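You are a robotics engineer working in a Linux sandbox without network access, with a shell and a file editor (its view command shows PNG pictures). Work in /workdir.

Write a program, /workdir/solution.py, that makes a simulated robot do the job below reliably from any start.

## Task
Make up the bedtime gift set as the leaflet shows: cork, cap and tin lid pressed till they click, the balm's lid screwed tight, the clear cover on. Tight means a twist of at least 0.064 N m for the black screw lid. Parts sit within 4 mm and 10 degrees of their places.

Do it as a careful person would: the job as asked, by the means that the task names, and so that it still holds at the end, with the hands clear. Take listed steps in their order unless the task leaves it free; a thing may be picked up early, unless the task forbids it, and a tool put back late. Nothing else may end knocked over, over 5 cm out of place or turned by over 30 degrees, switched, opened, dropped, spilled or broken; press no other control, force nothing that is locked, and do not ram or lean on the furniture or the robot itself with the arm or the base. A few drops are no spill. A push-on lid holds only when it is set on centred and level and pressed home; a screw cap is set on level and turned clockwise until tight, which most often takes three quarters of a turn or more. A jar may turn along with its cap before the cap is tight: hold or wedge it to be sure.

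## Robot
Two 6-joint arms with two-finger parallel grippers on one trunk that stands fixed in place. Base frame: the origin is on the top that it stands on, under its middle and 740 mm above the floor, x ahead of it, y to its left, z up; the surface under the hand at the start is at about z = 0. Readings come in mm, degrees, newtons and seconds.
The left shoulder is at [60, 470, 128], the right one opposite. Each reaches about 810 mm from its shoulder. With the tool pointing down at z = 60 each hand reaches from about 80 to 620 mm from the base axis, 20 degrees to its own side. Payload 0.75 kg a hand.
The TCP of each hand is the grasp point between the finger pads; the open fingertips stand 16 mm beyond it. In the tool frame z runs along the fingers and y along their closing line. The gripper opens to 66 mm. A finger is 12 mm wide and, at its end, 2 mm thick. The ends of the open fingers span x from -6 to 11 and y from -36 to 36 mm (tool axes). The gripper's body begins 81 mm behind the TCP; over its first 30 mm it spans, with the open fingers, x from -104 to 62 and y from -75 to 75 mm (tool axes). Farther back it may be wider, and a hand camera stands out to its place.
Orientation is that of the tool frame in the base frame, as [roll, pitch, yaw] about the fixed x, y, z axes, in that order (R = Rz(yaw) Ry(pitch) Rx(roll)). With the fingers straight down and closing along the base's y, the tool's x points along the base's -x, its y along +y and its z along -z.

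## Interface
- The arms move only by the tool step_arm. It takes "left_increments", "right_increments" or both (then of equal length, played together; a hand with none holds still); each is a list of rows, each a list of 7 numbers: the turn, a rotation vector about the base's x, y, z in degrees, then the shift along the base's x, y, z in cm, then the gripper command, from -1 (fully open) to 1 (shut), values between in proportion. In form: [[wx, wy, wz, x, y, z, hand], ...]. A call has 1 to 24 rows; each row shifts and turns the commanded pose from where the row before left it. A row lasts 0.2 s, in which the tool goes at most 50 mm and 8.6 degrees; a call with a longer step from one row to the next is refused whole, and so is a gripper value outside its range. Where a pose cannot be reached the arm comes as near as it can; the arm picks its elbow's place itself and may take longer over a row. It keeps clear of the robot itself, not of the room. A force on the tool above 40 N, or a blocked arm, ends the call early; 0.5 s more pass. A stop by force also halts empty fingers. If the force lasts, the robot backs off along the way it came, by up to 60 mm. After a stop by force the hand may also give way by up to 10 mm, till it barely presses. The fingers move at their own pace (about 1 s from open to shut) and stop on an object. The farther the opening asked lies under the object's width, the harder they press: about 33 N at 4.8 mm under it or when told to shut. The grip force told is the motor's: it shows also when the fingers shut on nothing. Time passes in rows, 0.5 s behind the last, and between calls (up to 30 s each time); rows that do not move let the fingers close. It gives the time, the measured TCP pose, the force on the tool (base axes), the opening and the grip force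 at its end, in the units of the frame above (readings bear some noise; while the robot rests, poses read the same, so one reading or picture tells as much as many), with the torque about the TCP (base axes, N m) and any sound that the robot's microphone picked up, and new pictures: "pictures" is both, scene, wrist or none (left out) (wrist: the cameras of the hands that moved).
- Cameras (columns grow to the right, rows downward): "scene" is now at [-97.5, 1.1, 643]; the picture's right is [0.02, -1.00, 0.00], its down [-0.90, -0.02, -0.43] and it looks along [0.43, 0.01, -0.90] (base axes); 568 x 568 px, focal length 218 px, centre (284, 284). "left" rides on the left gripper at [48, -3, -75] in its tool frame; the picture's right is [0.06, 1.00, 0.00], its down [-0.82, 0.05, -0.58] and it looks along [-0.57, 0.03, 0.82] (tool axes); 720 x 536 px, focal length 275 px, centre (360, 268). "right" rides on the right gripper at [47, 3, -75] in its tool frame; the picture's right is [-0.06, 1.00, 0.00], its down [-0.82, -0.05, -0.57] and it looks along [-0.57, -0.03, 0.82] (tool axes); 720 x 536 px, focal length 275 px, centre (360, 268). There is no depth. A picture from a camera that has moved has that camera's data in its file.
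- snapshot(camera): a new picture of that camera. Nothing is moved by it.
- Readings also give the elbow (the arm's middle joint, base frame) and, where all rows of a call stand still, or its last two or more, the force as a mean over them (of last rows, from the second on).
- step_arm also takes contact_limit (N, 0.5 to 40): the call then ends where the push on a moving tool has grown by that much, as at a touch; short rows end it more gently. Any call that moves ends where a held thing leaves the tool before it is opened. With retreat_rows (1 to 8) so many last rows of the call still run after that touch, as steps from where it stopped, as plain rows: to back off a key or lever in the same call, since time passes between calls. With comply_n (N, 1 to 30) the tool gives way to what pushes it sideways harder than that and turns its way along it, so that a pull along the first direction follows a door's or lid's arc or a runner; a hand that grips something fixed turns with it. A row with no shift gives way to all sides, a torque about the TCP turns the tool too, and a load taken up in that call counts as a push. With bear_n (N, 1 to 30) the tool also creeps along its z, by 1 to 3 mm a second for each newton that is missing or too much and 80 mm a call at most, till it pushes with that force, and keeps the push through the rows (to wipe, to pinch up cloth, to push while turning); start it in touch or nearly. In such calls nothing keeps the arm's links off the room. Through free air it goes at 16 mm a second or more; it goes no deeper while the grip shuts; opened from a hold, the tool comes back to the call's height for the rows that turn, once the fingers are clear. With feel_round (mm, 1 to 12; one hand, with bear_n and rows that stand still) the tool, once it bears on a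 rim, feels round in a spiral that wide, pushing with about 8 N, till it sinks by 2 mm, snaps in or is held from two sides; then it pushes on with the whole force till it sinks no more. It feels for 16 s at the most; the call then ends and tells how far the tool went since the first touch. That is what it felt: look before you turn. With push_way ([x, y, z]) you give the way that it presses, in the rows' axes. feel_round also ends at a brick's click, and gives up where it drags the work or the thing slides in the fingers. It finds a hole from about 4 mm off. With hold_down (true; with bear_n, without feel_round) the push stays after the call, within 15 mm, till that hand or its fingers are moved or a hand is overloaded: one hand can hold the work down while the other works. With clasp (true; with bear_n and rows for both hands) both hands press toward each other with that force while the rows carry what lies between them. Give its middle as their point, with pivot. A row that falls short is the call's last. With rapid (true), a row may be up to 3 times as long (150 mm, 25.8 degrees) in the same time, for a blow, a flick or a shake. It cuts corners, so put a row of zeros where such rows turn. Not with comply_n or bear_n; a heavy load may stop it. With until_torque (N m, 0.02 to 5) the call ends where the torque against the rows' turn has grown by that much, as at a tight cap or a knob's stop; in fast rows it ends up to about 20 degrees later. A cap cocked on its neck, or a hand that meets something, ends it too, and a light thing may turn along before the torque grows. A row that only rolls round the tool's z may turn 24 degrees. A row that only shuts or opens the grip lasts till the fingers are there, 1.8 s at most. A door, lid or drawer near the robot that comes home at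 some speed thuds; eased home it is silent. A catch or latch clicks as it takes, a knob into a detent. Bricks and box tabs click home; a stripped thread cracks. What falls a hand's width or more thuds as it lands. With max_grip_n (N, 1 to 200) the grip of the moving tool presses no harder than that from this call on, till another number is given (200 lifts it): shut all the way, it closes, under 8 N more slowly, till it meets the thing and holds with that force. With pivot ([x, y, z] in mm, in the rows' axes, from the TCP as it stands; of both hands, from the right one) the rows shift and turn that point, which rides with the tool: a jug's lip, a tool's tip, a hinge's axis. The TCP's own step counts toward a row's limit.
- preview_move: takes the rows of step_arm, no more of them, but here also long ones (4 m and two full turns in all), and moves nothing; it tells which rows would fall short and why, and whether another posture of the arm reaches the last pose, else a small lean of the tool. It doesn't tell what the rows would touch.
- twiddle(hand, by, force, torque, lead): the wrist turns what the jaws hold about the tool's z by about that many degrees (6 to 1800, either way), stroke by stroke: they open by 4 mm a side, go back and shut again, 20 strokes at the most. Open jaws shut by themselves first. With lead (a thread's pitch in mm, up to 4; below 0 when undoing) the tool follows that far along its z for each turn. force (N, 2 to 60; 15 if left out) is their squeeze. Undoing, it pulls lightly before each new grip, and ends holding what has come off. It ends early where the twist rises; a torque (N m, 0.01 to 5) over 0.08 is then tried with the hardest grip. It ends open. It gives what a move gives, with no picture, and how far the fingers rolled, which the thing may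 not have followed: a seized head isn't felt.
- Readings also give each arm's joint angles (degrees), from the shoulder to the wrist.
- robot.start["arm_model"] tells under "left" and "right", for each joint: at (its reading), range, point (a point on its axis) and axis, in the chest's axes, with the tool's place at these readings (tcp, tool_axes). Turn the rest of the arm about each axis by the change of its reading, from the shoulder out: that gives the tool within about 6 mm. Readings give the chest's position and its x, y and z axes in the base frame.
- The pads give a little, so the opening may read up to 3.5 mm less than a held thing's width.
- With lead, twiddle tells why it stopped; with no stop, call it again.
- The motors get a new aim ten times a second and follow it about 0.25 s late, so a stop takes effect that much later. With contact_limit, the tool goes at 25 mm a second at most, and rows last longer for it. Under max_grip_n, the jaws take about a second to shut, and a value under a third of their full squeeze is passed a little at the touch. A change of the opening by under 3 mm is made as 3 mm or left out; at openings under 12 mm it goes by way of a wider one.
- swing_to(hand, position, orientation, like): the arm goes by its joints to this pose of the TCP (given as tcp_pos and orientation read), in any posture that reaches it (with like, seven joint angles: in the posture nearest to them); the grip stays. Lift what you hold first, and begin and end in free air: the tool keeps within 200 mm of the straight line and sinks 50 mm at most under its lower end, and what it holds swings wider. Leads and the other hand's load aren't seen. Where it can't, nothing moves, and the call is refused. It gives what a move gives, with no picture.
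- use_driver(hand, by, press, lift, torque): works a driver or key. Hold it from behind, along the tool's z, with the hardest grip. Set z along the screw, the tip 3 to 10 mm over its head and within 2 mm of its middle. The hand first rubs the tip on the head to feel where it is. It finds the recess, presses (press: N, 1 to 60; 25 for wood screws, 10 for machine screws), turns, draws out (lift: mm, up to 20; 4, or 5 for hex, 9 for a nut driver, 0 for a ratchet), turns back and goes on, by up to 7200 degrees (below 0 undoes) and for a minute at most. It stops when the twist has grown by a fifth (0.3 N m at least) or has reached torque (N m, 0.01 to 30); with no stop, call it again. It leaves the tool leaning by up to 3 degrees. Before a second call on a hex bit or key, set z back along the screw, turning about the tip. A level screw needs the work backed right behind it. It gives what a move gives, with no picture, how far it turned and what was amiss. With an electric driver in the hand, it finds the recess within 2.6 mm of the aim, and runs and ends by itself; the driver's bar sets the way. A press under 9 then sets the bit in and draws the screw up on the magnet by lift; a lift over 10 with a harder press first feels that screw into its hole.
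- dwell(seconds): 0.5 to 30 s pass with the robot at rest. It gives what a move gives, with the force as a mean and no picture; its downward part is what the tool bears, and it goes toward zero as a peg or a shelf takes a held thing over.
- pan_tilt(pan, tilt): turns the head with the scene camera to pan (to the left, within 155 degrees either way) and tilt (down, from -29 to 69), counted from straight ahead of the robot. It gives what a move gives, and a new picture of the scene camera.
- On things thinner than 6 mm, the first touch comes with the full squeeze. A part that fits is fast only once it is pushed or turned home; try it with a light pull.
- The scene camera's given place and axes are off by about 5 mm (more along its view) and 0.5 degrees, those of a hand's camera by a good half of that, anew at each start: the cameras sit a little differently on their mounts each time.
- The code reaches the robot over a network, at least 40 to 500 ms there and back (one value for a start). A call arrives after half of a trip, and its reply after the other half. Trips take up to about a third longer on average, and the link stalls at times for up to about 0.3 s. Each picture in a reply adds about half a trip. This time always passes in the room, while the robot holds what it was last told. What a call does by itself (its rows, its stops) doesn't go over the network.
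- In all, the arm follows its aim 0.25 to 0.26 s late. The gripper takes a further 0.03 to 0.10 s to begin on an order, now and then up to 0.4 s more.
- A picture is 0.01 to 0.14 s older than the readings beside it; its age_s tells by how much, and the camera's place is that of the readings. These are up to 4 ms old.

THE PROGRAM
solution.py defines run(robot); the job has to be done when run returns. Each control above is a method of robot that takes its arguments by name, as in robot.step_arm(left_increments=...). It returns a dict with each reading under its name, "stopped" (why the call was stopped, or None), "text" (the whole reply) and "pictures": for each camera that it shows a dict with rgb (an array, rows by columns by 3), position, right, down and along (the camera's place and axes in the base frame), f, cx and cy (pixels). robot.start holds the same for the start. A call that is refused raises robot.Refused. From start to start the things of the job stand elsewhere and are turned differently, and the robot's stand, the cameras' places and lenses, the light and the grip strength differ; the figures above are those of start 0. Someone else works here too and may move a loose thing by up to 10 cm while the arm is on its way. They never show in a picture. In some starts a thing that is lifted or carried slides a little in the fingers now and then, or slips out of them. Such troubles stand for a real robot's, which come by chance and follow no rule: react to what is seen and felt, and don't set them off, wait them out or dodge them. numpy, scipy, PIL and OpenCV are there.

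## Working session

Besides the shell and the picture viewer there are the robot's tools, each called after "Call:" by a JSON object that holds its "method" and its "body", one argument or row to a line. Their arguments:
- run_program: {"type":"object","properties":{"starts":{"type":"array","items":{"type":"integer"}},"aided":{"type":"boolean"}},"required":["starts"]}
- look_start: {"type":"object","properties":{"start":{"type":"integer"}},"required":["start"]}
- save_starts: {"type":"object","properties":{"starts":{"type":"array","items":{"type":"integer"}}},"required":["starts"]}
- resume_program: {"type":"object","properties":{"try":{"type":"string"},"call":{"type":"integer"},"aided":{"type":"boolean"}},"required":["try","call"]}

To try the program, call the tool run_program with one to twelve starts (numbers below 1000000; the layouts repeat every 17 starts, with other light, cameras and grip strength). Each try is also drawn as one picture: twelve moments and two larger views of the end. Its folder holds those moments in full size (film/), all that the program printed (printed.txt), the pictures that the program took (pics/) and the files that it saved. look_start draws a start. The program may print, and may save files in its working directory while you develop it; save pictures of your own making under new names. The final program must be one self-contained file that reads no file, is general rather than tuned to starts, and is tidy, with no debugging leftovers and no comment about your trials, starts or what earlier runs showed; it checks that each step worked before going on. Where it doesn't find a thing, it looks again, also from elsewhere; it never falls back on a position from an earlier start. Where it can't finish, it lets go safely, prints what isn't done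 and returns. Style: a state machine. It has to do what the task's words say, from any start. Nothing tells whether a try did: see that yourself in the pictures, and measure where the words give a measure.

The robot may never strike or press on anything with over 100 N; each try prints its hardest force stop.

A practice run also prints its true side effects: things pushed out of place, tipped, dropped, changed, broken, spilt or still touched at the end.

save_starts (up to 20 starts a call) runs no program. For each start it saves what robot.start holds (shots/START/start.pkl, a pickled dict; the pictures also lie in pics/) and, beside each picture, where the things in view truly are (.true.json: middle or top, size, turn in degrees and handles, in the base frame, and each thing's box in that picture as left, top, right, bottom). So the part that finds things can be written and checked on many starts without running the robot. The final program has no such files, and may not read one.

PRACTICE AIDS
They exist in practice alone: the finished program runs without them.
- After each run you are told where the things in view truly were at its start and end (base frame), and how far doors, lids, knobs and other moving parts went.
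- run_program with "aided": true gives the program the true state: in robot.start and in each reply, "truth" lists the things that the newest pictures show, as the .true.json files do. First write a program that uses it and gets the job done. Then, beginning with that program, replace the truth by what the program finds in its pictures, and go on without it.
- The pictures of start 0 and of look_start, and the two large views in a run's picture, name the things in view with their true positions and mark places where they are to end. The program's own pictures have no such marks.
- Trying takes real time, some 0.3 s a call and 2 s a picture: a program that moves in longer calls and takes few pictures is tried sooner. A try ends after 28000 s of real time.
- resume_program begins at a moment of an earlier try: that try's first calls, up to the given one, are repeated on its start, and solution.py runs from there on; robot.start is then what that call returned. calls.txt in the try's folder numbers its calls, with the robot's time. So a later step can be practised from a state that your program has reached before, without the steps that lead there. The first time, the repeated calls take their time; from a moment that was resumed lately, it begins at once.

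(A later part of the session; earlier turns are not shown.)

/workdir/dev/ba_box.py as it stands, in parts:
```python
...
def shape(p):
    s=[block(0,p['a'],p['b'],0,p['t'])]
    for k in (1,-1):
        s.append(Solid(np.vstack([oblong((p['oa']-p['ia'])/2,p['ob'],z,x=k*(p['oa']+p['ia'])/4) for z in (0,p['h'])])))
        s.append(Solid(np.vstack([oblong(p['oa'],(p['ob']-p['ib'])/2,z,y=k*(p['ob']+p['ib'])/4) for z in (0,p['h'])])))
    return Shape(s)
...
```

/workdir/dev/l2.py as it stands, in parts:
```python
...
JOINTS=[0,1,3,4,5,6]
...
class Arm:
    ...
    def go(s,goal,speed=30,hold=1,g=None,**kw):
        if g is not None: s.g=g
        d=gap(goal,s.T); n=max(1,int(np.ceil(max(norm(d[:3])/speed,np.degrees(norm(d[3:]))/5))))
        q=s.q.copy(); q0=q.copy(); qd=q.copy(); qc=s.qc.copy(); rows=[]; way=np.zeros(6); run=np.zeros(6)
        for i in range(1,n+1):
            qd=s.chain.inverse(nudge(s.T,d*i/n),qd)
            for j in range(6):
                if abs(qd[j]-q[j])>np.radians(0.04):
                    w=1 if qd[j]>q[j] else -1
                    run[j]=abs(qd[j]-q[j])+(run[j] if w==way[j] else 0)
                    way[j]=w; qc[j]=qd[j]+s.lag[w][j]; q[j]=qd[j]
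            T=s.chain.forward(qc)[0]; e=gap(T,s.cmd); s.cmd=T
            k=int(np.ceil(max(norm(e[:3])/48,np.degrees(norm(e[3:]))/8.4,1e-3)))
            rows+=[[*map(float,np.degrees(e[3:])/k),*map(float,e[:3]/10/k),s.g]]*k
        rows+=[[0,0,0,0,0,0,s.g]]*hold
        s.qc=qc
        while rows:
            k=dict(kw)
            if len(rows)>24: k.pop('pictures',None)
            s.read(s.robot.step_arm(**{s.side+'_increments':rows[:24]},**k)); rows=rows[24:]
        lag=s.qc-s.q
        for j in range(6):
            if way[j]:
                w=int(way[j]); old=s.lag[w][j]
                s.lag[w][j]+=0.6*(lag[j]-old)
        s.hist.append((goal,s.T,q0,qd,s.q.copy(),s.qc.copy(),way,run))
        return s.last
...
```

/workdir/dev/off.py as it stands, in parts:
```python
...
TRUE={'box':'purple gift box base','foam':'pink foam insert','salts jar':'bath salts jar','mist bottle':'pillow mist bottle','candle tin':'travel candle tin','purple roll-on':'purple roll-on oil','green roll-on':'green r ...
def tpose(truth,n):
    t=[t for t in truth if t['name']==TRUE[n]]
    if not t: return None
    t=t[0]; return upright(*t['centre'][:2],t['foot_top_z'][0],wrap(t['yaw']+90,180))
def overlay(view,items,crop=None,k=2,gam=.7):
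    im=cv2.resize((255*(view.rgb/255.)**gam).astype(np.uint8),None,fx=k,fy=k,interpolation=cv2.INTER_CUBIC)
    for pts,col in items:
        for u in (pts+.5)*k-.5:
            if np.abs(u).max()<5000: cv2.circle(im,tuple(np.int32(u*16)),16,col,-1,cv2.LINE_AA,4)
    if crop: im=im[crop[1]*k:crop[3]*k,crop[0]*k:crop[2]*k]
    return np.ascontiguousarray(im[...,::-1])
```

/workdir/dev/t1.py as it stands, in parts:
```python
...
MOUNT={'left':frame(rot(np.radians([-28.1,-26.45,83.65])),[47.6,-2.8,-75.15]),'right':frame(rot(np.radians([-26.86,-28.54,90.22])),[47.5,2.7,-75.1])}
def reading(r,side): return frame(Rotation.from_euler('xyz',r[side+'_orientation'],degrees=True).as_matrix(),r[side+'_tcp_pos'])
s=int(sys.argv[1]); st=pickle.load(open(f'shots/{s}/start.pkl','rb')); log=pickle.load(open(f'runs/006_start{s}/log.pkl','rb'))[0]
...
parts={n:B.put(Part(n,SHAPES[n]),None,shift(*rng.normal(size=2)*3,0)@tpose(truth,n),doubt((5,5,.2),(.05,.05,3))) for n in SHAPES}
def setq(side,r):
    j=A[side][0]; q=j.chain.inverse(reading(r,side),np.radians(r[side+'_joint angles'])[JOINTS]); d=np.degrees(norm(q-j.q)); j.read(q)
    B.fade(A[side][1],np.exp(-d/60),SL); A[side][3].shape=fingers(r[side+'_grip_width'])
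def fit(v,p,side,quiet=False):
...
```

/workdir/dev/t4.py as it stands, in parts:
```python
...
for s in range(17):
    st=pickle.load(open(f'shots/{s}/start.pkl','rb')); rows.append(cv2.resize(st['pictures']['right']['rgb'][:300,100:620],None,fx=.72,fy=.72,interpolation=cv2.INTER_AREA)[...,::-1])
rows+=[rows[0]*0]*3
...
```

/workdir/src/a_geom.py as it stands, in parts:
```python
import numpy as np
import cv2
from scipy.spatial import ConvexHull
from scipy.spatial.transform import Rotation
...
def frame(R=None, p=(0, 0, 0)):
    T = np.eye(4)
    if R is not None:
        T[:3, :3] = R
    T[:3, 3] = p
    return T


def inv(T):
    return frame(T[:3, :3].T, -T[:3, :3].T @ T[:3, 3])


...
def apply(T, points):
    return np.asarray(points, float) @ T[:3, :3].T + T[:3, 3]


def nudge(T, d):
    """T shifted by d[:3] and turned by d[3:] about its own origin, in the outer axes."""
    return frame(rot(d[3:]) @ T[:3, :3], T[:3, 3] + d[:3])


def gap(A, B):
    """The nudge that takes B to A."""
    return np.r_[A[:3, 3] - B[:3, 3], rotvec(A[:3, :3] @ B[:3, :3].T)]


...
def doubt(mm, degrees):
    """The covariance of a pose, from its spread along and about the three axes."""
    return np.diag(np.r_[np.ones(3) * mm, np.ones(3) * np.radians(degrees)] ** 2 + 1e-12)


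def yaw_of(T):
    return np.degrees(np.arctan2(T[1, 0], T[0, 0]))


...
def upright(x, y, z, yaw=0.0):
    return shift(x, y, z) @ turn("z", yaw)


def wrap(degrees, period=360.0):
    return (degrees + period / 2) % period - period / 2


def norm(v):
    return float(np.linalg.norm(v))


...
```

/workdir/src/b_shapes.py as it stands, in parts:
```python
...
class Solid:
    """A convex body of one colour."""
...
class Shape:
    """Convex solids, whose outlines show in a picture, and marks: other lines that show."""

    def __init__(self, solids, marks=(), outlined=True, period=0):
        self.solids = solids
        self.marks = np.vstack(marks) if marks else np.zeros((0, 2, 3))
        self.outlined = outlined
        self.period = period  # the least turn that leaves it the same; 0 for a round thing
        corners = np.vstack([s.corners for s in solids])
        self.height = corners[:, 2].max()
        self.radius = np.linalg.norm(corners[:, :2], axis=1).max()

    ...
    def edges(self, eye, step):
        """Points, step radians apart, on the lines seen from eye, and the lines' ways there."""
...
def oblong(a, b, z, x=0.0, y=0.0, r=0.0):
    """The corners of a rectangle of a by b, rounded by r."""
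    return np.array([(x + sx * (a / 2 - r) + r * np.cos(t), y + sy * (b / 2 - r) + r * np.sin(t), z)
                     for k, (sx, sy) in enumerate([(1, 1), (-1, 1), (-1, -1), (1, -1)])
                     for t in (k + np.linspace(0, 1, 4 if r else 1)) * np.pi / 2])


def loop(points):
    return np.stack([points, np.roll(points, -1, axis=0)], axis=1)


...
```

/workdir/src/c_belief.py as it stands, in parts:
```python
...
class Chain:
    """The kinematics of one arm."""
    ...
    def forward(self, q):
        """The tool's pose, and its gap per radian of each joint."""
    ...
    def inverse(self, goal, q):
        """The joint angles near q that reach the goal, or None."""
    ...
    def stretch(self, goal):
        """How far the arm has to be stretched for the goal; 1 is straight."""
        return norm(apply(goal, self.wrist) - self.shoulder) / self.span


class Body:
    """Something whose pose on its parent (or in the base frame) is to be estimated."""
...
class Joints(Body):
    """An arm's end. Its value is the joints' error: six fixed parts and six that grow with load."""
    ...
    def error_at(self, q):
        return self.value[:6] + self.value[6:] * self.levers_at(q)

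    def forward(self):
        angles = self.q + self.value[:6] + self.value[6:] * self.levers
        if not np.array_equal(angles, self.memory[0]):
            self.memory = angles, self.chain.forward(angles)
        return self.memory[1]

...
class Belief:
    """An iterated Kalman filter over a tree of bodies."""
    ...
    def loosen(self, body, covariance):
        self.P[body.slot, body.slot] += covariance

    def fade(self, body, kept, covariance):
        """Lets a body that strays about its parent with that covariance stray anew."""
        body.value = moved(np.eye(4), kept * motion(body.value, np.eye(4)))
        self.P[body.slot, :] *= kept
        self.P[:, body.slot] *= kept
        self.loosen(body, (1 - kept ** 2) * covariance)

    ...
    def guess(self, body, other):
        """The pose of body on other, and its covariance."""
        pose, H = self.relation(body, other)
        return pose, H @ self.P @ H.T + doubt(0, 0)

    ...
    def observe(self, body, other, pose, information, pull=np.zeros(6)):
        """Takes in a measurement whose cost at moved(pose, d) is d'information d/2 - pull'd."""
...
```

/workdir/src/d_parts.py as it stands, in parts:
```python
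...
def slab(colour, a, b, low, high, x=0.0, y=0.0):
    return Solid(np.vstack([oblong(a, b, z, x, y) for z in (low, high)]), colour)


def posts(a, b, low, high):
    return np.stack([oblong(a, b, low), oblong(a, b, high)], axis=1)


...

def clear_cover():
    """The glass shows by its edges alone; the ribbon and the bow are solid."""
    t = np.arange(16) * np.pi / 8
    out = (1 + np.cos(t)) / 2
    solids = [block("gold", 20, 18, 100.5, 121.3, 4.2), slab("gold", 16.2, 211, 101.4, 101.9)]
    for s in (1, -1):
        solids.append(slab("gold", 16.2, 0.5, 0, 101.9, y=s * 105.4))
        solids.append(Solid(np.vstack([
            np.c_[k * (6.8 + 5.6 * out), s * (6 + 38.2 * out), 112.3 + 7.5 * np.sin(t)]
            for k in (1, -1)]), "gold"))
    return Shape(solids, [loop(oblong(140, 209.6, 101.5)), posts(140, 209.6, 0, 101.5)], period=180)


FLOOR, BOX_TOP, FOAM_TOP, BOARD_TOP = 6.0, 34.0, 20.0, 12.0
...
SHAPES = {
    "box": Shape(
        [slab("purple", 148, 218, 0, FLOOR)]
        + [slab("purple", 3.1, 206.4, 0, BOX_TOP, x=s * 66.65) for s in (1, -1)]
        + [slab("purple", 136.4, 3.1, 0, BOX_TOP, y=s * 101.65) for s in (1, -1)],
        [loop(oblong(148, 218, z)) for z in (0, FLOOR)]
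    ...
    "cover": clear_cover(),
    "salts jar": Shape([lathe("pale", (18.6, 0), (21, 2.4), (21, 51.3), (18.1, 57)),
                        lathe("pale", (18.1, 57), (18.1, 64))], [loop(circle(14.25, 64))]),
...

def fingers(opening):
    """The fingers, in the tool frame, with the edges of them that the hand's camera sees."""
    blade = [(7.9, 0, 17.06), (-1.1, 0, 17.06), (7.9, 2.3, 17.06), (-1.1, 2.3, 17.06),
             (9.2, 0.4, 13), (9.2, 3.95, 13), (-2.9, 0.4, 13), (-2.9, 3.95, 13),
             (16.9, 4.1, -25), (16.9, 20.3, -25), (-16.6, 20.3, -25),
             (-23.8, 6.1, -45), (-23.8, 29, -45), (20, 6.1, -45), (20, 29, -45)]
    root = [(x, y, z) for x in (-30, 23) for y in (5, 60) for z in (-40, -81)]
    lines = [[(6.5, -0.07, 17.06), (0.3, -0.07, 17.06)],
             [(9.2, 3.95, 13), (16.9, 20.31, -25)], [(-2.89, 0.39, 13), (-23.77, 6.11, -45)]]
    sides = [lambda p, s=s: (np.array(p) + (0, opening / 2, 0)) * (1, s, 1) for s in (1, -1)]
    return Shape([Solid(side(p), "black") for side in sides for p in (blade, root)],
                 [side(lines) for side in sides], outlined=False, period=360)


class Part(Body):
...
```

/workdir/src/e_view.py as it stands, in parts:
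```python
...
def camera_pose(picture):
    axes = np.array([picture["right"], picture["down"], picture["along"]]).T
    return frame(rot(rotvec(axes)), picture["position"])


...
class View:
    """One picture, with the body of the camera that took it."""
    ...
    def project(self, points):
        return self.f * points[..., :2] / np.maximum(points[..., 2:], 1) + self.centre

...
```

View /workdir/tmp/a.png

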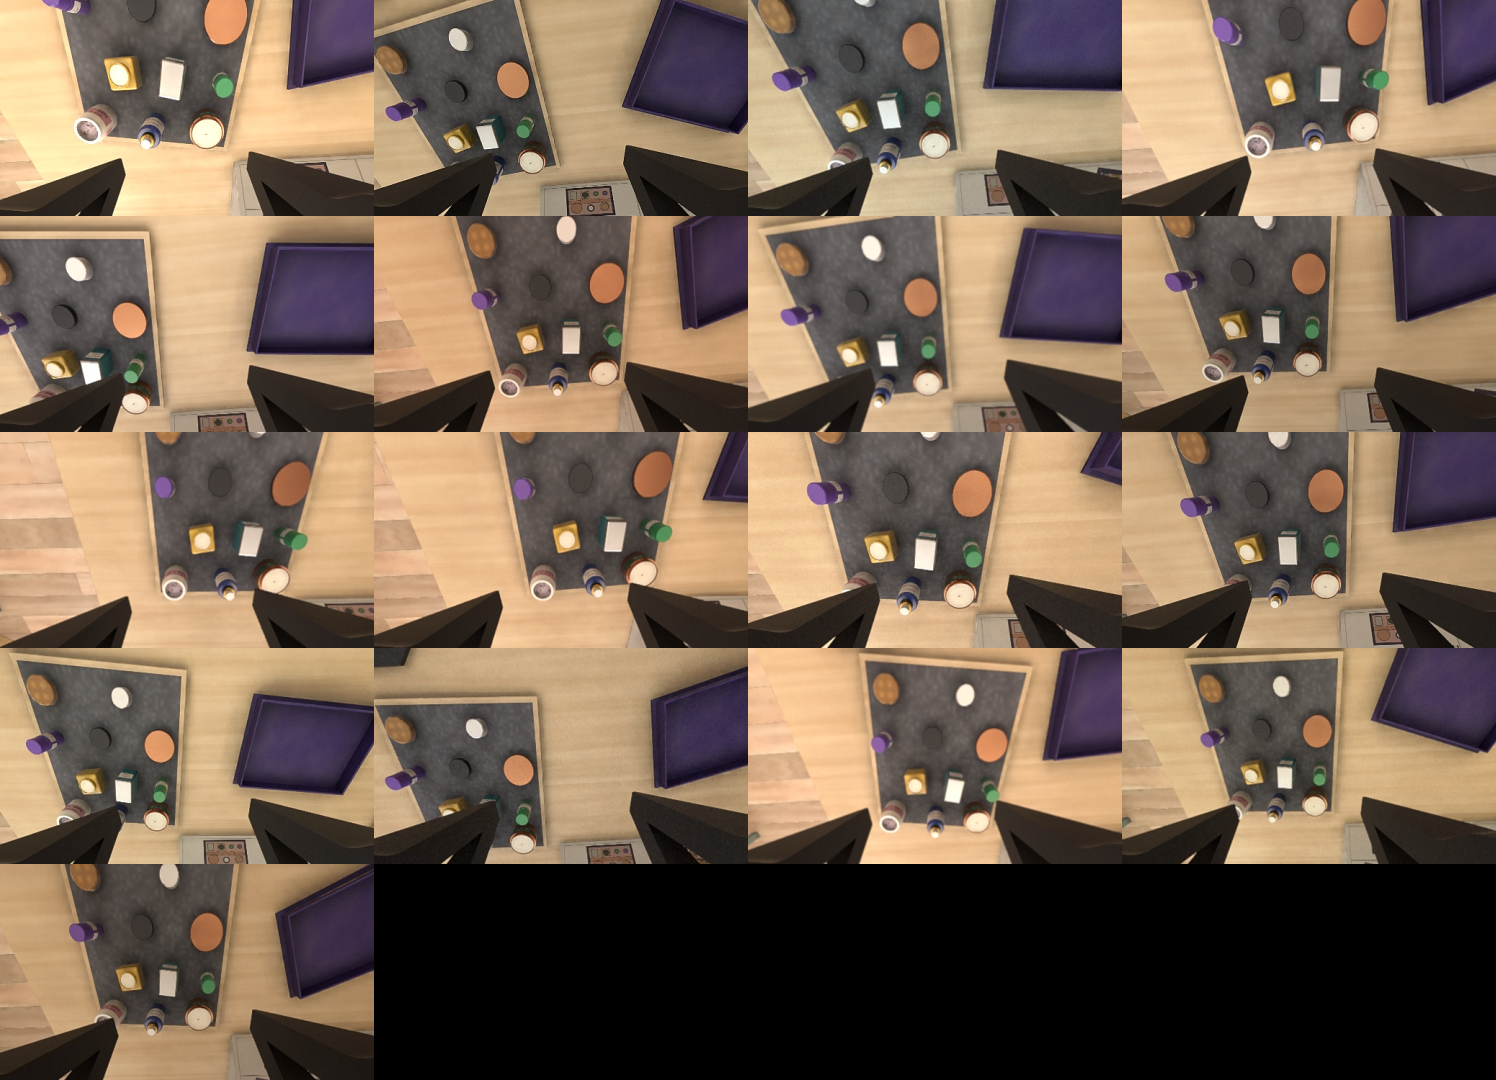

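View /workdir/tmp/b.png

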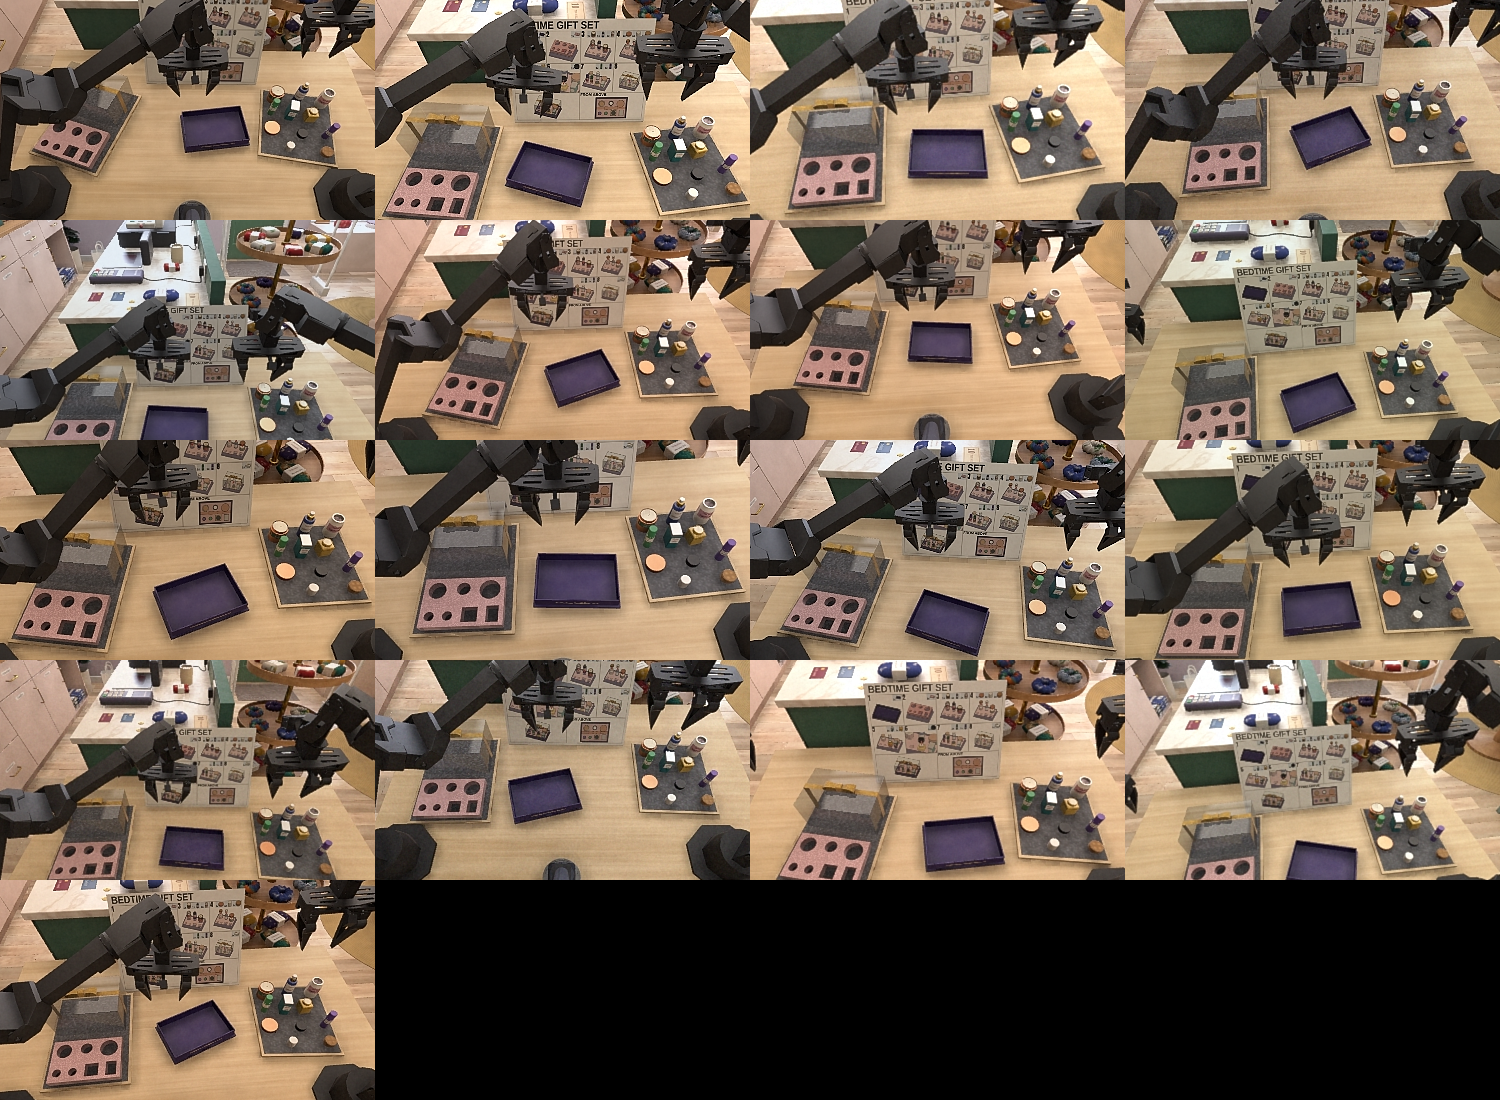

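```bash
cd /workdir; cat > src/f_arm.py <<'E'


# ---------------------------------------------------------------- moving an arm

PLAY = np.radians([0.2, 1.3, 0.65, 0.25, 0.3, 0.22])  # how far friction makes each joint trail
STIFFNESS = np.array([62, 111, 144, 8, 54, 5.6]) * 1e3  # N mm per radian
SLACK = doubt(0.6, 0.2)  # what the arm's model leaves unexplained
WIDEST = 66.0


class Trouble(Exception):
    """A step did not work out."""


class Arm:
    def __init__(self, robot, side, belief):
        self.robot, self.side, self.belief = robot, side, belief
        self.chain = Chain(robot.start, side)
        errors = np.radians([1.3, 0.6, 0.6, 2.3, 2.3, 2.3, 0.01, 1.5, 1.5, 2, 2, 0.01])
        self.joints = belief.put(Joints(self.chain), None, np.zeros(12), np.diag(errors ** 2))
        self.hand = belief.put(Body(), self.joints, np.eye(4), SLACK)
        self.fingers = belief.put(Part("fingers", None), self.hand, np.eye(4), doubt(0.4, 0.1))
        self.read(robot.start)
        mount = inv(self.reading) @ camera_pose(robot.start["pictures"][side])
        self.camera = belief.put(Body(), self.hand, mount, doubt(2.5, 0.25))
        self.command, self.aim = self.reading, self.q
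        self.bias, self.way = np.zeros(6), np.zeros(6)
        self.opening = WIDEST
        self.load = None

    def read(self, reply):
        self.reply = reply
        turned = Rotation.from_euler("xyz", reply[self.side + "_orientation"], degrees=True)
        self.reading = frame(turned.as_matrix(), reply[self.side + "_tcp_pos"])
        angles = np.radians(reply[self.side + "_joint angles"])[JOINTS]
        exact = self.chain.inverse(self.reading, angles)
        self.q = angles if exact is None else exact
        self.belief.fade(self.hand, np.exp(-norm(self.q - self.joints.q)), SLACK)
        self.joints.read(self.q)
        self.width = reply[self.side + "_grip_width"]
        self.fingers.shape = fingers(round(self.width))

    def pose(self):
        return self.hand.pose()

    def solve(self, goal, near=None, margin=4.0):
        """The readings of the joints at which the hand truly has that pose, or None."""
        goal = goal @ inv(self.hand.value)
        if self.chain.stretch(goal) > 0.995:
            return None
        q = self.chain.inverse(goal, self.posture(goal) if near is None else near)
        if q is None:
            return None
        if near is None:
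            q = wrap(q, 2 * np.pi)
        q = q - self.joints.error_at(q)
        low, high = self.chain.limits.T
        return q if np.degrees(np.minimum(q - low, high - q)).min() > margin else None

    def posture(self, goal):
        """Roughly the joint angles for the goal, with the elbow up and the wrist bent down."""
        q = np.radians([0, 20, 70, 0, 80, 0.0])
        x, y, _ = apply(goal, self.chain.wrist) - self.chain.shoulder
        q[0] = np.arctan2(y, x) * np.sign(self.chain.axes[0, 2])
        T, J = self.chain.forward(q)
        q[5] = np.radians(yaw_of(inv(T) @ goal)) * np.sign(J[3:, 5] @ T[:3, 2])
        return q

    def play(self, aims, hold=0, look=False, **options):
        """Sends joint aims, one a row; tells why the call was stopped, if it was."""
        rows, grip = [], 1 - 2 * self.opening / WIDEST
        for aim in aims:
            pose = self.chain.forward(aim)[0]
            step = gap(pose, self.command)
            count = int(max(norm(step[:3]) / 48, np.degrees(norm(step[3:])) / 8.4)) + 1
            rows += [[*np.degrees(step[3:] / count).tolist(), *(step[:3] / 10 / count).tolist(), grip]] * count
            self.command, self.aim = pose, aim
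        rows += [[0, 0, 0, 0, 0, 0, grip]] * hold
        for first in range(0, len(rows), 24):
            pictures = "wrist" if look and first + 24 >= len(rows) else "none"
            self.read(self.robot.step_arm(**{self.side + "_increments": rows[first:first + 24]},
                                          pictures=pictures, **options))
            if self.reply["stopped"]:
                self.command, self.aim = self.reading, self.q
                break
        return self.reply["stopped"]

    def lead(self, path):
        """The aims that draw the joints along the path against their friction."""
        aims, turned, last = [], np.zeros(6), self.q.copy()
        for q in path:
            going = np.abs(q - last) > np.radians(0.05)
            way = np.where(going, np.sign(q - last), self.way)
            turned = turned * (way == self.way) + np.abs(q - last) * going
            self.way, last = way, np.where(going, q, last)
            aims.append(q + self.bias + way * PLAY)
        return aims, turned

    def follow(self, poses, look=False, free=True, **options):
        """Goes through the poses, one a row."""
        path, q = [], self.q
        for pose in poses:
            q = self.solve(pose, q, margin=1.0)
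            if q is None:
                raise Trouble(f"the {self.side} arm cannot reach where it has to go")
            path.append(q)
        aims, turned = self.lead(path)
        stopped = self.play(aims, 1, look, **options)
        if free and not stopped:
            trail = np.clip(path[-1] - self.q, -0.02, 0.02)
            self.bias = self.bias + np.minimum(turned / np.radians(1.0), 0.8) * trail
        return stopped

    def line(self, start, goal, pace):
        """Poses on the straight way, at most pace mm apart, that ease in at the goal."""
        way = gap(goal, start)
        count = int(max(norm(way[:3]) / pace, np.degrees(norm(way[3:])) / 5)) + 1
        return [nudge(start, way * share) for share in eased(count)]

    def go(self, goal, pace=20, **options):
        return self.follow(self.line(self.pose(), goal, pace), **options)

    def correct(self, error, **options):
        """Adds the hand's error to the command, which creeps up on the goal without overshoot."""
        J = self.joints.forward()[1]
        return self.play([self.aim + np.linalg.lstsq(J, error, rcond=1e-5)[0]], 1, **options)

    def set_fingers(self, opening, look=False, **options):
        self.opening = float(np.clip(opening, 0, WIDEST))
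        return self.play([], 2, look, **options)

    def view(self):
        """A picture from where the hand is now."""
        if self.side not in (self.reply.get("pictures") or {}):
            self.play([], 1, look=True)
        return View(self.reply["pictures"][self.side], self.camera)


def eased(count):
    """Shares of a way in count even steps, of which the last is cut into two."""
    return [k / count for k in range(1, count)] + [1 - 0.3 / count, 1.0]
E
python - <<'E'
s=open('/workdir/src/d_parts.py').read()
s=s.replace("def fingers(opening):","@lru_cache(maxsize=None)\ndef fingers(opening):")
open('/workdir/src/d_parts.py','w').write(s)
s=open('/workdir/src/a_geom.py').read()
s=s.replace("import numpy as np\nimport cv2\n","from functools import lru_cache\n\nimport cv2\nimport numpy as np\n")
open('/workdir/src/a_geom.py','w').write(s)
E
python - <<'E'
import json,numpy as np
for s in range(17):
    T={t['name']:t for t in json.load(open(f'/workdir/shots/{s}/pics/000_scene.true.json'))['things']}
    f=lambda n:(*map(int,T[n]['centre'][:2]),int(T[n]['yaw']))
    print(s,'leaf',f('gift set leaflet'),'box',f('purple gift box base'),'tin',f('travel candle tin'),'cover',f('clear gift cover'),[n for n in T if 'board' in n])
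E
```

```text
0 leaf (604, -33, -90) box (304, -73, -82) tin (432, -294, -99) cover (401, 334, -108) ['gift goods board']
1 leaf (593, -53, -90) box (303, 38, -108) tin (409, -260, -83) cover (405, 324, -96) ['gift packaging board']Traceback (most recent call last):
  File "<stdin>", line 5, in <module>
  File "<stdin>", line 4, in <lambda>
KeyError: 'gift set leaflet'
```

```bash
cd /workdir; python - <<'E'
import json,numpy as np,glob
for s in range(17):
    T={t['name']:t for f in glob.glob(f'/workdir/shots/{s}/pics/000_*.true.json') for t in json.load(open(f))['things']}
    f=lambda n:(*map(int,T[n]['centre'][:2]),int(T[n]['yaw'])) if n in T else None
    print(s,'leaf',f('gift set leaflet'),'box',f('purple gift box base'),'tin',f('travel candle tin'),'cover',f('clear gift cover'),'foam',f('pink foam insert'),f('gift packaging board'))
E
```

```text
0 leaf (604, -33, -90) box (304, -73, -82) tin (432, -294, -99) cover (401, 334, -108) foam (242, 387, -108) None
1 leaf (593, -53, -90) box (303, 38, -108) tin (409, -260, -83) cover (405, 324, -96) foam (237, 341, -96) (325, 332, -96)
2 leaf None box (291, -63, -96) tin (422, -262, -84) cover (403, 236, -90) foam (235, 236, -90) (323, 236, -90)
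3 leaf None box (294, -63, -69) tin (417, -269, -87) cover (369, 254, -87) foam (201, 244, -87) (289, 249, -87)
4 leaf (600, -30, -90) box (317, 28, -95) tin (439, -291, -95) cover (443, 323, -92) foam (275, 328, -92) None
5 leaf (600, -30, -90) box (284, -62, -71) tin (435, -286, -90) cover (384, 256, -103) foam (220, 294, -103) None
6 leaf (600, -30, -90) box (305, -43, -96) tin (429, -290, -86) cover (389, 275, -99) foam (223, 301, -99) None
7 leaf None box (261, -52, -73) tin (416, -295, -91) cover (375, 275, -85) foam (208, 261, -85) (295, 268, -85)
8 leaf (600, -30, -90) box (248, -59, -72) tin (444, -307, -90) cover (385, 253, -100) foam (219, 283, -100) None
9 leaf None box (256, -53, -95) tin (416, -262, -87) cover (375, 222, -92) foam (208, 228, -92) (295, 225, -92)
10 leaf (600, -30, -90) box (246, 2, -106) tin (434, -276, -94) cover (407, 343, -97) foam (240, 362, -97) None
11 leaf (600, -30, -90) box (280, -47, -87) tin (424, -265, -91) cover (388, 256, -94) foam (220, 267, -94) None
12 leaf (600, -30, -90) box (309, -12, -95) tin (428, -283, -94) cover (417, 341, -87) foam (250, 333, -87) None
13 leaf (574, -14, -90) box (263, 58, -76) tin (439, -295, -92) cover (413, 351, -89) foam (245, 347, -89) None
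14 leaf None box (259, -85, -87) tin (432, -311, -97) cover (383, 245, -102) foam (219, 280, -102) (305, 262, -102)
15 leaf None box (248, -80, -107) tin (427, -310, -91) cover (400, 239, -89) foam (232, 236, -89) (320, 238, -89)
16 leaf None box (316, -60, -67) tin (439, -311, -94) cover (400, 268, -89) foam (232, 265, -89) (320, 266, -89)
```

```bash
cd /workdir/dev; cat > an13.py <<'E'
from off import *
st=pickle.load(open('shots/0/start.pkl','rb')); log=pickle.load(open('runs/006_start0/log.pkl','rb'))[0]
for i,(sd,t,r,l) in enumerate(log):
    c=Chain(st,sd); T=frame(Rotation.from_euler('xyz',l[sd+'_orientation'],degrees=True).as_matrix(),l[sd+'_tcp_pos'])
    if c.stretch(T)>.88: print(i,sd,round(c.stretch(T),3),l[sd+'_joint angles'][3],l[sd+'_force'],l['stopped'])
print(c.span,c.wrist)
print(log[5][3]['text'])
E
python an13.py; grep -c . ../runs/006_start0/calls.txt; sed -n 1,4p ../runs/006_start0/calls.txt | cut -c1-250; grep -i -m3 stop ../runs/006_start2/calls.txt | cut -c1-300
```

```text
21 left 1.0 15.5 [-5.4, 8.9, -2.8] None
22 left 0.996 21.2 [-6.7, 12.3, -2.0] None
23 left 0.996 21.2 [-5.0, 11.3, -1.9] None
24 left 0.997 19.3 [-6.5, 16.3, -4.3] None
45 right 0.932 53.5 [12.2, 16.8, 7.2] None
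46 right 0.907 61.0 [-7.0, -9.8, -1.7] None
47 right 0.889 65.8 [-9.3, -14.2, -5.3] None
48 right 0.911 59.9 [11.3, 17.1, 6.1] None
49 right 0.921 57.0 [-4.9, -7.2, -2.6] None
50 right 0.932 53.7 [-6.8, -16.5, -4.4] None
53 right 0.932 53.8 [12.2, 18.3, 7.1] None
237
1 1.6 s step_arm
2 3.1 s step_arm
3 6.8 s step_arm
4 8.0 s step_armTraceback (most recent call last):
  File "/workdir/dev/an13.py", line 4, in <module>
    c=Chain(st,sd); T=frame(Rotation.from_euler('xyz',l[sd+'_orientation'],degrees=True).as_matrix(),l[sd+'_tcp_pos'])
  File "/workdir/src/c_belief.py", line 12, in __init__
    model = start["arm_model"][side]
            ~~~~~~~~~~~~~~~~~~^^^^^^
KeyError: 'scene'
```

```bash
cd /workdir; cat > src/g_world.py <<'E'


# ---------------------------------------------------------------- keeping track of the things

STANDING = (1, 1, 0, 0, 0, 1)


def on_plane(mm, degrees):
    return doubt((mm, mm, 0), (0, 0, degrees))


class World:
    def __init__(self, robot):
        self.robot = robot
        self.belief = Belief()
        self.arms = {side: Arm(robot, side, self.belief) for side in ("left", "right")}
        self.parts = {name: Part(name, shape) for name, shape in SHAPES.items()}

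    def known(self):
        return [part for part in self.parts.values() if part.value is not None]

    def blockers(self, view, part):
        eye = view.camera.pose()
        others = self.known() + [arm.fingers for arm in self.arms.values()]
        return [(other.shape, inv(other.pose()) @ eye) for other in others if other is not part]

    def match(self, view, part, extra=0):
        pose, covariance = self.belief.guess(part, view.camera)
        return view.match(part.shape, pose, covariance + extra, self.blockers(view, part))

    def accept(self, view, part, match):
        temper = np.linalg.inv(np.eye(6) + match.information @ doubt(0.1, 0.1))
        self.belief.observe(part, view.camera, match.pose, temper @ match.information, temper @ match.pull)

    def fit(self, view, part, *doubts):
        """Updates the part's pose from the view, allowing for the doubts if that fits better."""
        best, extra = self.match(view, part), 0
        for wider in doubts:
            match = self.match(view, part, wider)
            if match.support > best.support + 0.08:
                best, extra = match, wider
        good = best.support > 0.42 and best.count >= 15
        trace_fit(self, view, part, best, extra, good)  #D
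        if good:
            self.belief.loosen(part, extra)
            self.accept(view, part, best)
        return good

    def terrain(self, *left_out):
        return Terrain([part for part in self.known() if part not in left_out])


class Terrain:
    """The height of whatever stands on the table, on a grid."""

    CELL, CORNER = 2.0, np.array([-200.0, -800.0])

    def __init__(self, parts):
        tops = [(apply(pose, solid.corners)) for part in parts for pose in [part.pose()]
                for solid in part.shape.bulk]
        self.maps = {0: np.zeros((800, 550), np.float32)}
        for corners in sorted(tops, key=lambda c: c[:, 2].max()):
            outline = cv2.convexHull(np.int32((corners[:, :2] - self.CORNER) / self.CELL * 16))
            cv2.fillConvexPoly(self.maps[0], outline, float(corners[:, 2].max()), shift=4)

    def headroom(self, points, margin):
        """How far the points stay above everything within that margin of them."""
        if margin not in self.maps:
            cells = 2 * round(margin / self.CELL) + 1
            disc = cv2.getStructuringElement(cv2.MORPH_ELLIPSE, (cells, cells))
            self.maps[margin] = cv2.dilate(self.maps[0], disc)
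        x, y = np.clip(np.round((points[:, :2] - self.CORNER) / self.CELL), 0, (549, 799)).astype(int).T
        return (points[:, 2] - self.maps[margin][y, x]).min()

    def room(self, points):
        """The widest of a few margins that the points keep; 0 if they keep none."""
        return max([0] + [m for m in (2, 4, 8, 12) if self.headroom(points, m) > min(m, 2)])


def between(a, b, count):
    return np.linspace(np.array(a, float), np.array(b, float), count)


@lru_cache(maxsize=None)
def hand_points(opening):
    """Points on the underside of a hand, in the tool frame."""
    rails = [between(a, b, 12) for a, b in (
        ((8, 0, 17), (20, 6, -45)), ((8, 2.3, 17), (20, 29, -45)),
        ((-1, 0, 17), (-24, 6, -45)), ((-1, 2.3, 17), (-24, 29, -45)))]
    finger = np.vstack(rails + [[(x, y, -55) for x in (-25, 0, 22) for y in (15, 30, 40)]])
    finger = finger + (0, opening / 2, 0)
    body = [(x, y, -81) for x in np.linspace(-104, 62, 12) for y in np.linspace(-75, 75, 11)]
    camera = [(x, y, -70) for x in (37, 57) for y in (-12, 12)]
    return np.vstack([finger, finger * (1, -1, 1), body, camera])
E
python - <<'E'
s=open('/workdir/src/b_shapes.py').read()
s=s.replace("def __init__(self, solids, marks=(), outlined=True, period=0):\n        self.solids = solids\n","def __init__(self, solids, marks=(), outlined=True, period=0, glass=()):\n        self.solids = solids\n        self.bulk = [*solids, *glass]\n")
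s=s.replace("corners = np.vstack([s.corners for s in solids])\n        self.height = corners[:, 2].max()\n        self.radius = np.linalg.norm(corners[:, :2], axis=1).max()","self.corners = np.vstack([s.corners for s in self.bulk])\n        self.height = self.corners[:, 2].max()\n        self.radius = np.linalg.norm(self.corners[:, :2], axis=1).max()")
open('/workdir/src/b_shapes.py','w').write(s)
s=open('/workdir/src/d_parts.py').read()
s=s.replace("posts(140, 209.6, 0, 101.5)], period=180)","posts(140, 209.6, 0, 101.5)],\n                 period=180, glass=[slab(None, 144, 214, 0, 101.5)])")
s=s.replace('''    "salts jar": Shape(''','''    "goods board": board(250, 280),
    "packaging board": board(335, 250),
    "leaflet": Shape([Solid(np.vstack([oblong(1, 420, z, x) for x, z in ((0, 0), (4, 0), (90, 265))]), "paper")]),
    "salts jar": Shape(''',1)
s=s.replace('''def clear_cover():''','''def board(a, b):
    return Shape([slab("felt", a, b, 0, BOARD_TOP)], [loop(oblong(a - 16, b - 16, BOARD_TOP))],
                 outlined=False, period=180)


def clear_cover():''')
open('/workdir/src/d_parts.py','w').write(s)
E
cd dev; cat > t5.py <<'E'
from t1 import *
TRUE.update({'goods board':'gift goods board','packaging board':'gift packaging board','leaflet':'gift set leaflet'})
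E
cat > t5.py <<'E'
from off import *
from scipy.optimize import least_squares
d,vs=None,None
st=pickle.load(open('shots/0/start.pkl','rb')); log=pickle.load(open('runs/006_start0/log.pkl','rb'))[0]
class R: start=st
trace_fit=lambda *a:None
import off; off.trace_fit=trace_fit
W=World(R); truth=json.load(open('shots/0/pics/000_scene.true.json'))['things']
for n in TRUE: W.belief.put(W.parts[n],None,tpose(truth,n),doubt((.5,.5,.2),(.05,.05,.5)))
a=W.arms['right']; W.fit(a.view(),a.fingers); ims=[]
for i,(side,tag,r,last) in enumerate(log):
    if side!='right' or tag not in('goods','box'): continue
    a.read(last); v=View(r['pictures'][side],a.camera)
    for p in W.known(): W.fit(v,p)
    if i in (40,49,52,41):
        I=inv(v.camera.pose()); items=[]
        for n,T in (('goods board',upright(325,-358,0,-9)),('leaflet',upright(604-96.5,-33,0,0))):
            P,_=SHAPES[n].edges(inv(I@T)[:3,3],.02); items.append((v.project(apply(I@T,P)),(0,255,0)))
        ims.append(overlay(v,items,None,1))
cv2.imwrite('tmp/a.png',np.vstack([np.hstack(ims[:2]),np.hstack(ims[2:])]))
E
python t5.py && echo ok
```

```text
ok
```

View /workdir/tmp/a.png

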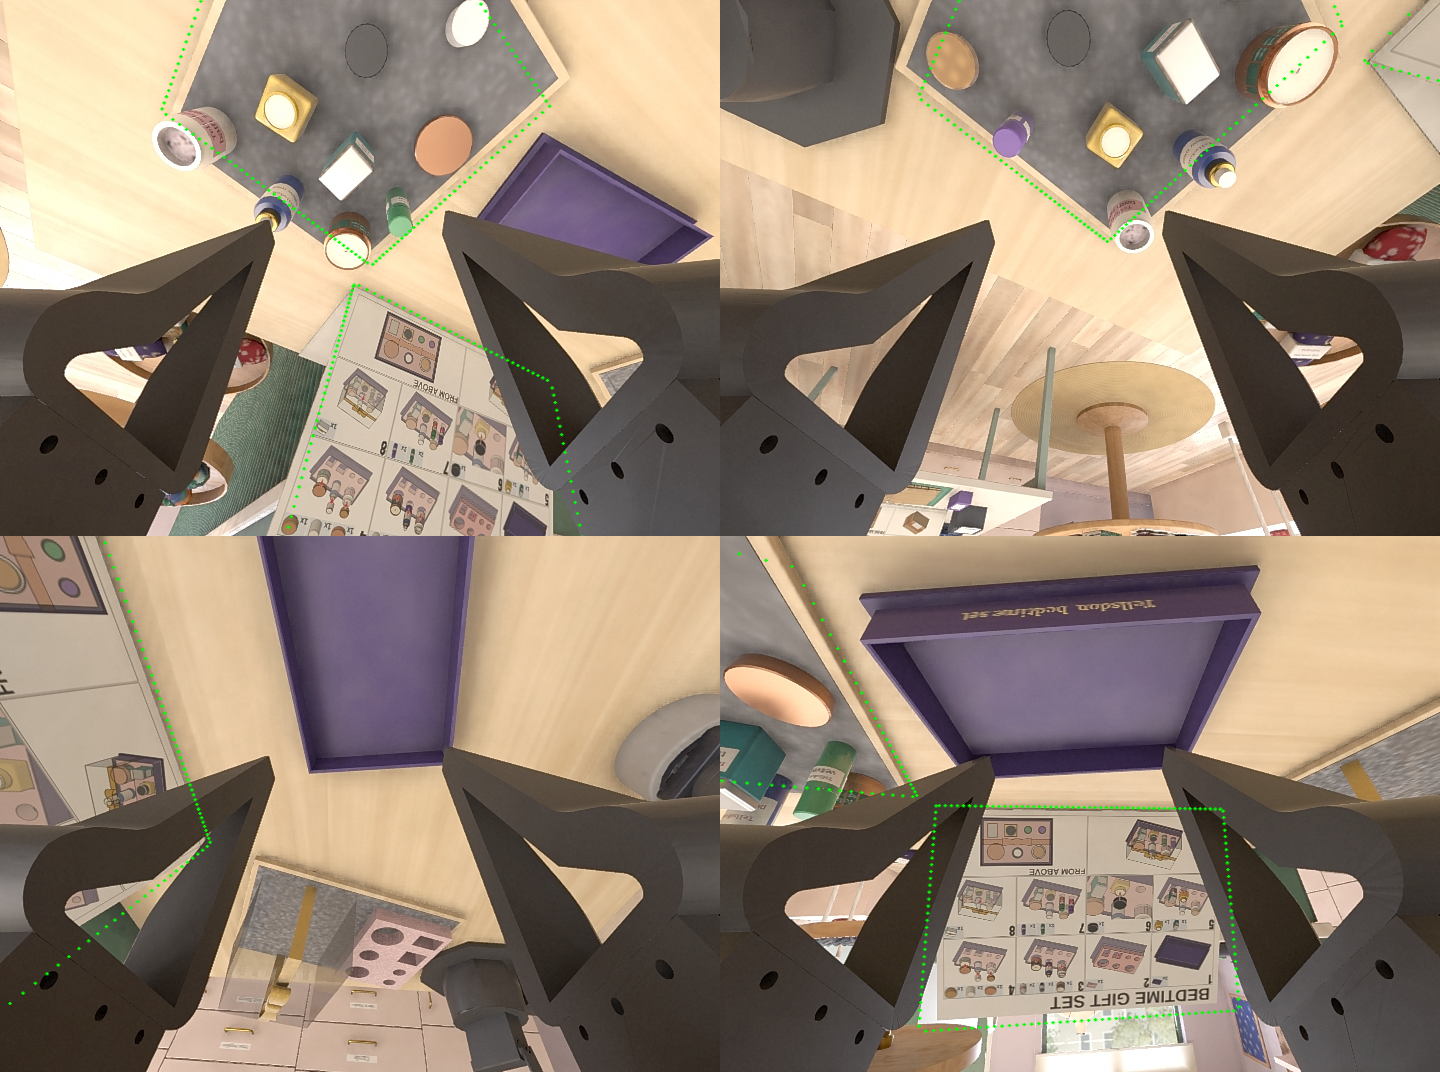

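```bash
cd /workdir/dev; cat > t5.py <<'E'
from off import *
st=pickle.load(open('shots/0/start.pkl','rb')); log=pickle.load(open('runs/006_start0/log.pkl','rb'))[0]
class R: start=st
import off; off.trace_fit=lambda *a:None
W=World(R); truth=json.load(open('shots/0/pics/000_scene.true.json'))['things']
for n in TRUE: W.belief.put(W.parts[n],None,tpose(truth,n),doubt((.5,.5,.2),(.05,.05,.5)))
a=W.arms['right']; W.fit(a.view(),a.fingers); S={}
for i,(side,tag,r,last) in enumerate(log):
    if side!='right' or tag not in('goods','box'): continue
    a.read(last); v=View(r['pictures'][side],a.camera)
    for p in W.known(): W.fit(v,p)
    I=inv(v.camera.pose()); bl=W.blockers(v,None)
    if i in (33,34,40,41,44):
      for b in (5,6,7,8):
        sh=Shape([slab("felt",280,250,0,12)],[loop(oblong(280-2*b,250-2*b,12))],outlined=False,period=180)
        m=v.match(sh,I@upright(325,-358,0,-9),doubt((1,1,.2),(.05,.05,.5)),bl); S.setdefault(('b',b),[]).append(m.support)
    if i in (40,52,45,47,53):
      for x in (110,120,130,140,150,160,170):
        sh=Shape([Solid(np.vstack([oblong(1,420,z,xx) for xx,z in ((0,0),(3,0),(x,264))]))],period=360)
        m=v.match(sh,I@upright(604-96.5,-33,0,0),doubt((2,2,.5),(.1,.3,.5)),bl); S.setdefault(('l',x),[]).append(m.support)
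for k in S: print(k,np.array(S[k]))
E
python t5.py
```

```text
('b', 5) [ 0.75  0.67  0.71  0.84  0.73]
('b', 6) [ 0.67  0.65  0.44  0.84  0.69]
('b', 7) [ 0.73  0.88  0.94  0.9   0.81]
('b', 8) [ 0.95  0.93  0.97  0.96  0.94]
('l', 110) [ 0.55  0.    0.94  0.5   0.  ]
('l', 120) [ 0.5   0.    0.94  0.83  0.  ]
('l', 130) [ 0.64  0.    0.95  0.89  0.  ]
('l', 140) [ 0.73  0.    0.96  0.84  0.  ]
('l', 150) [ 0.78  0.    0.94  0.86  0.  ]
('l', 160) [ 0.79  0.    0.95  0.83  0.  ]
('l', 170) [ 0.73  0.    0.95  0.81  0.  ]
```

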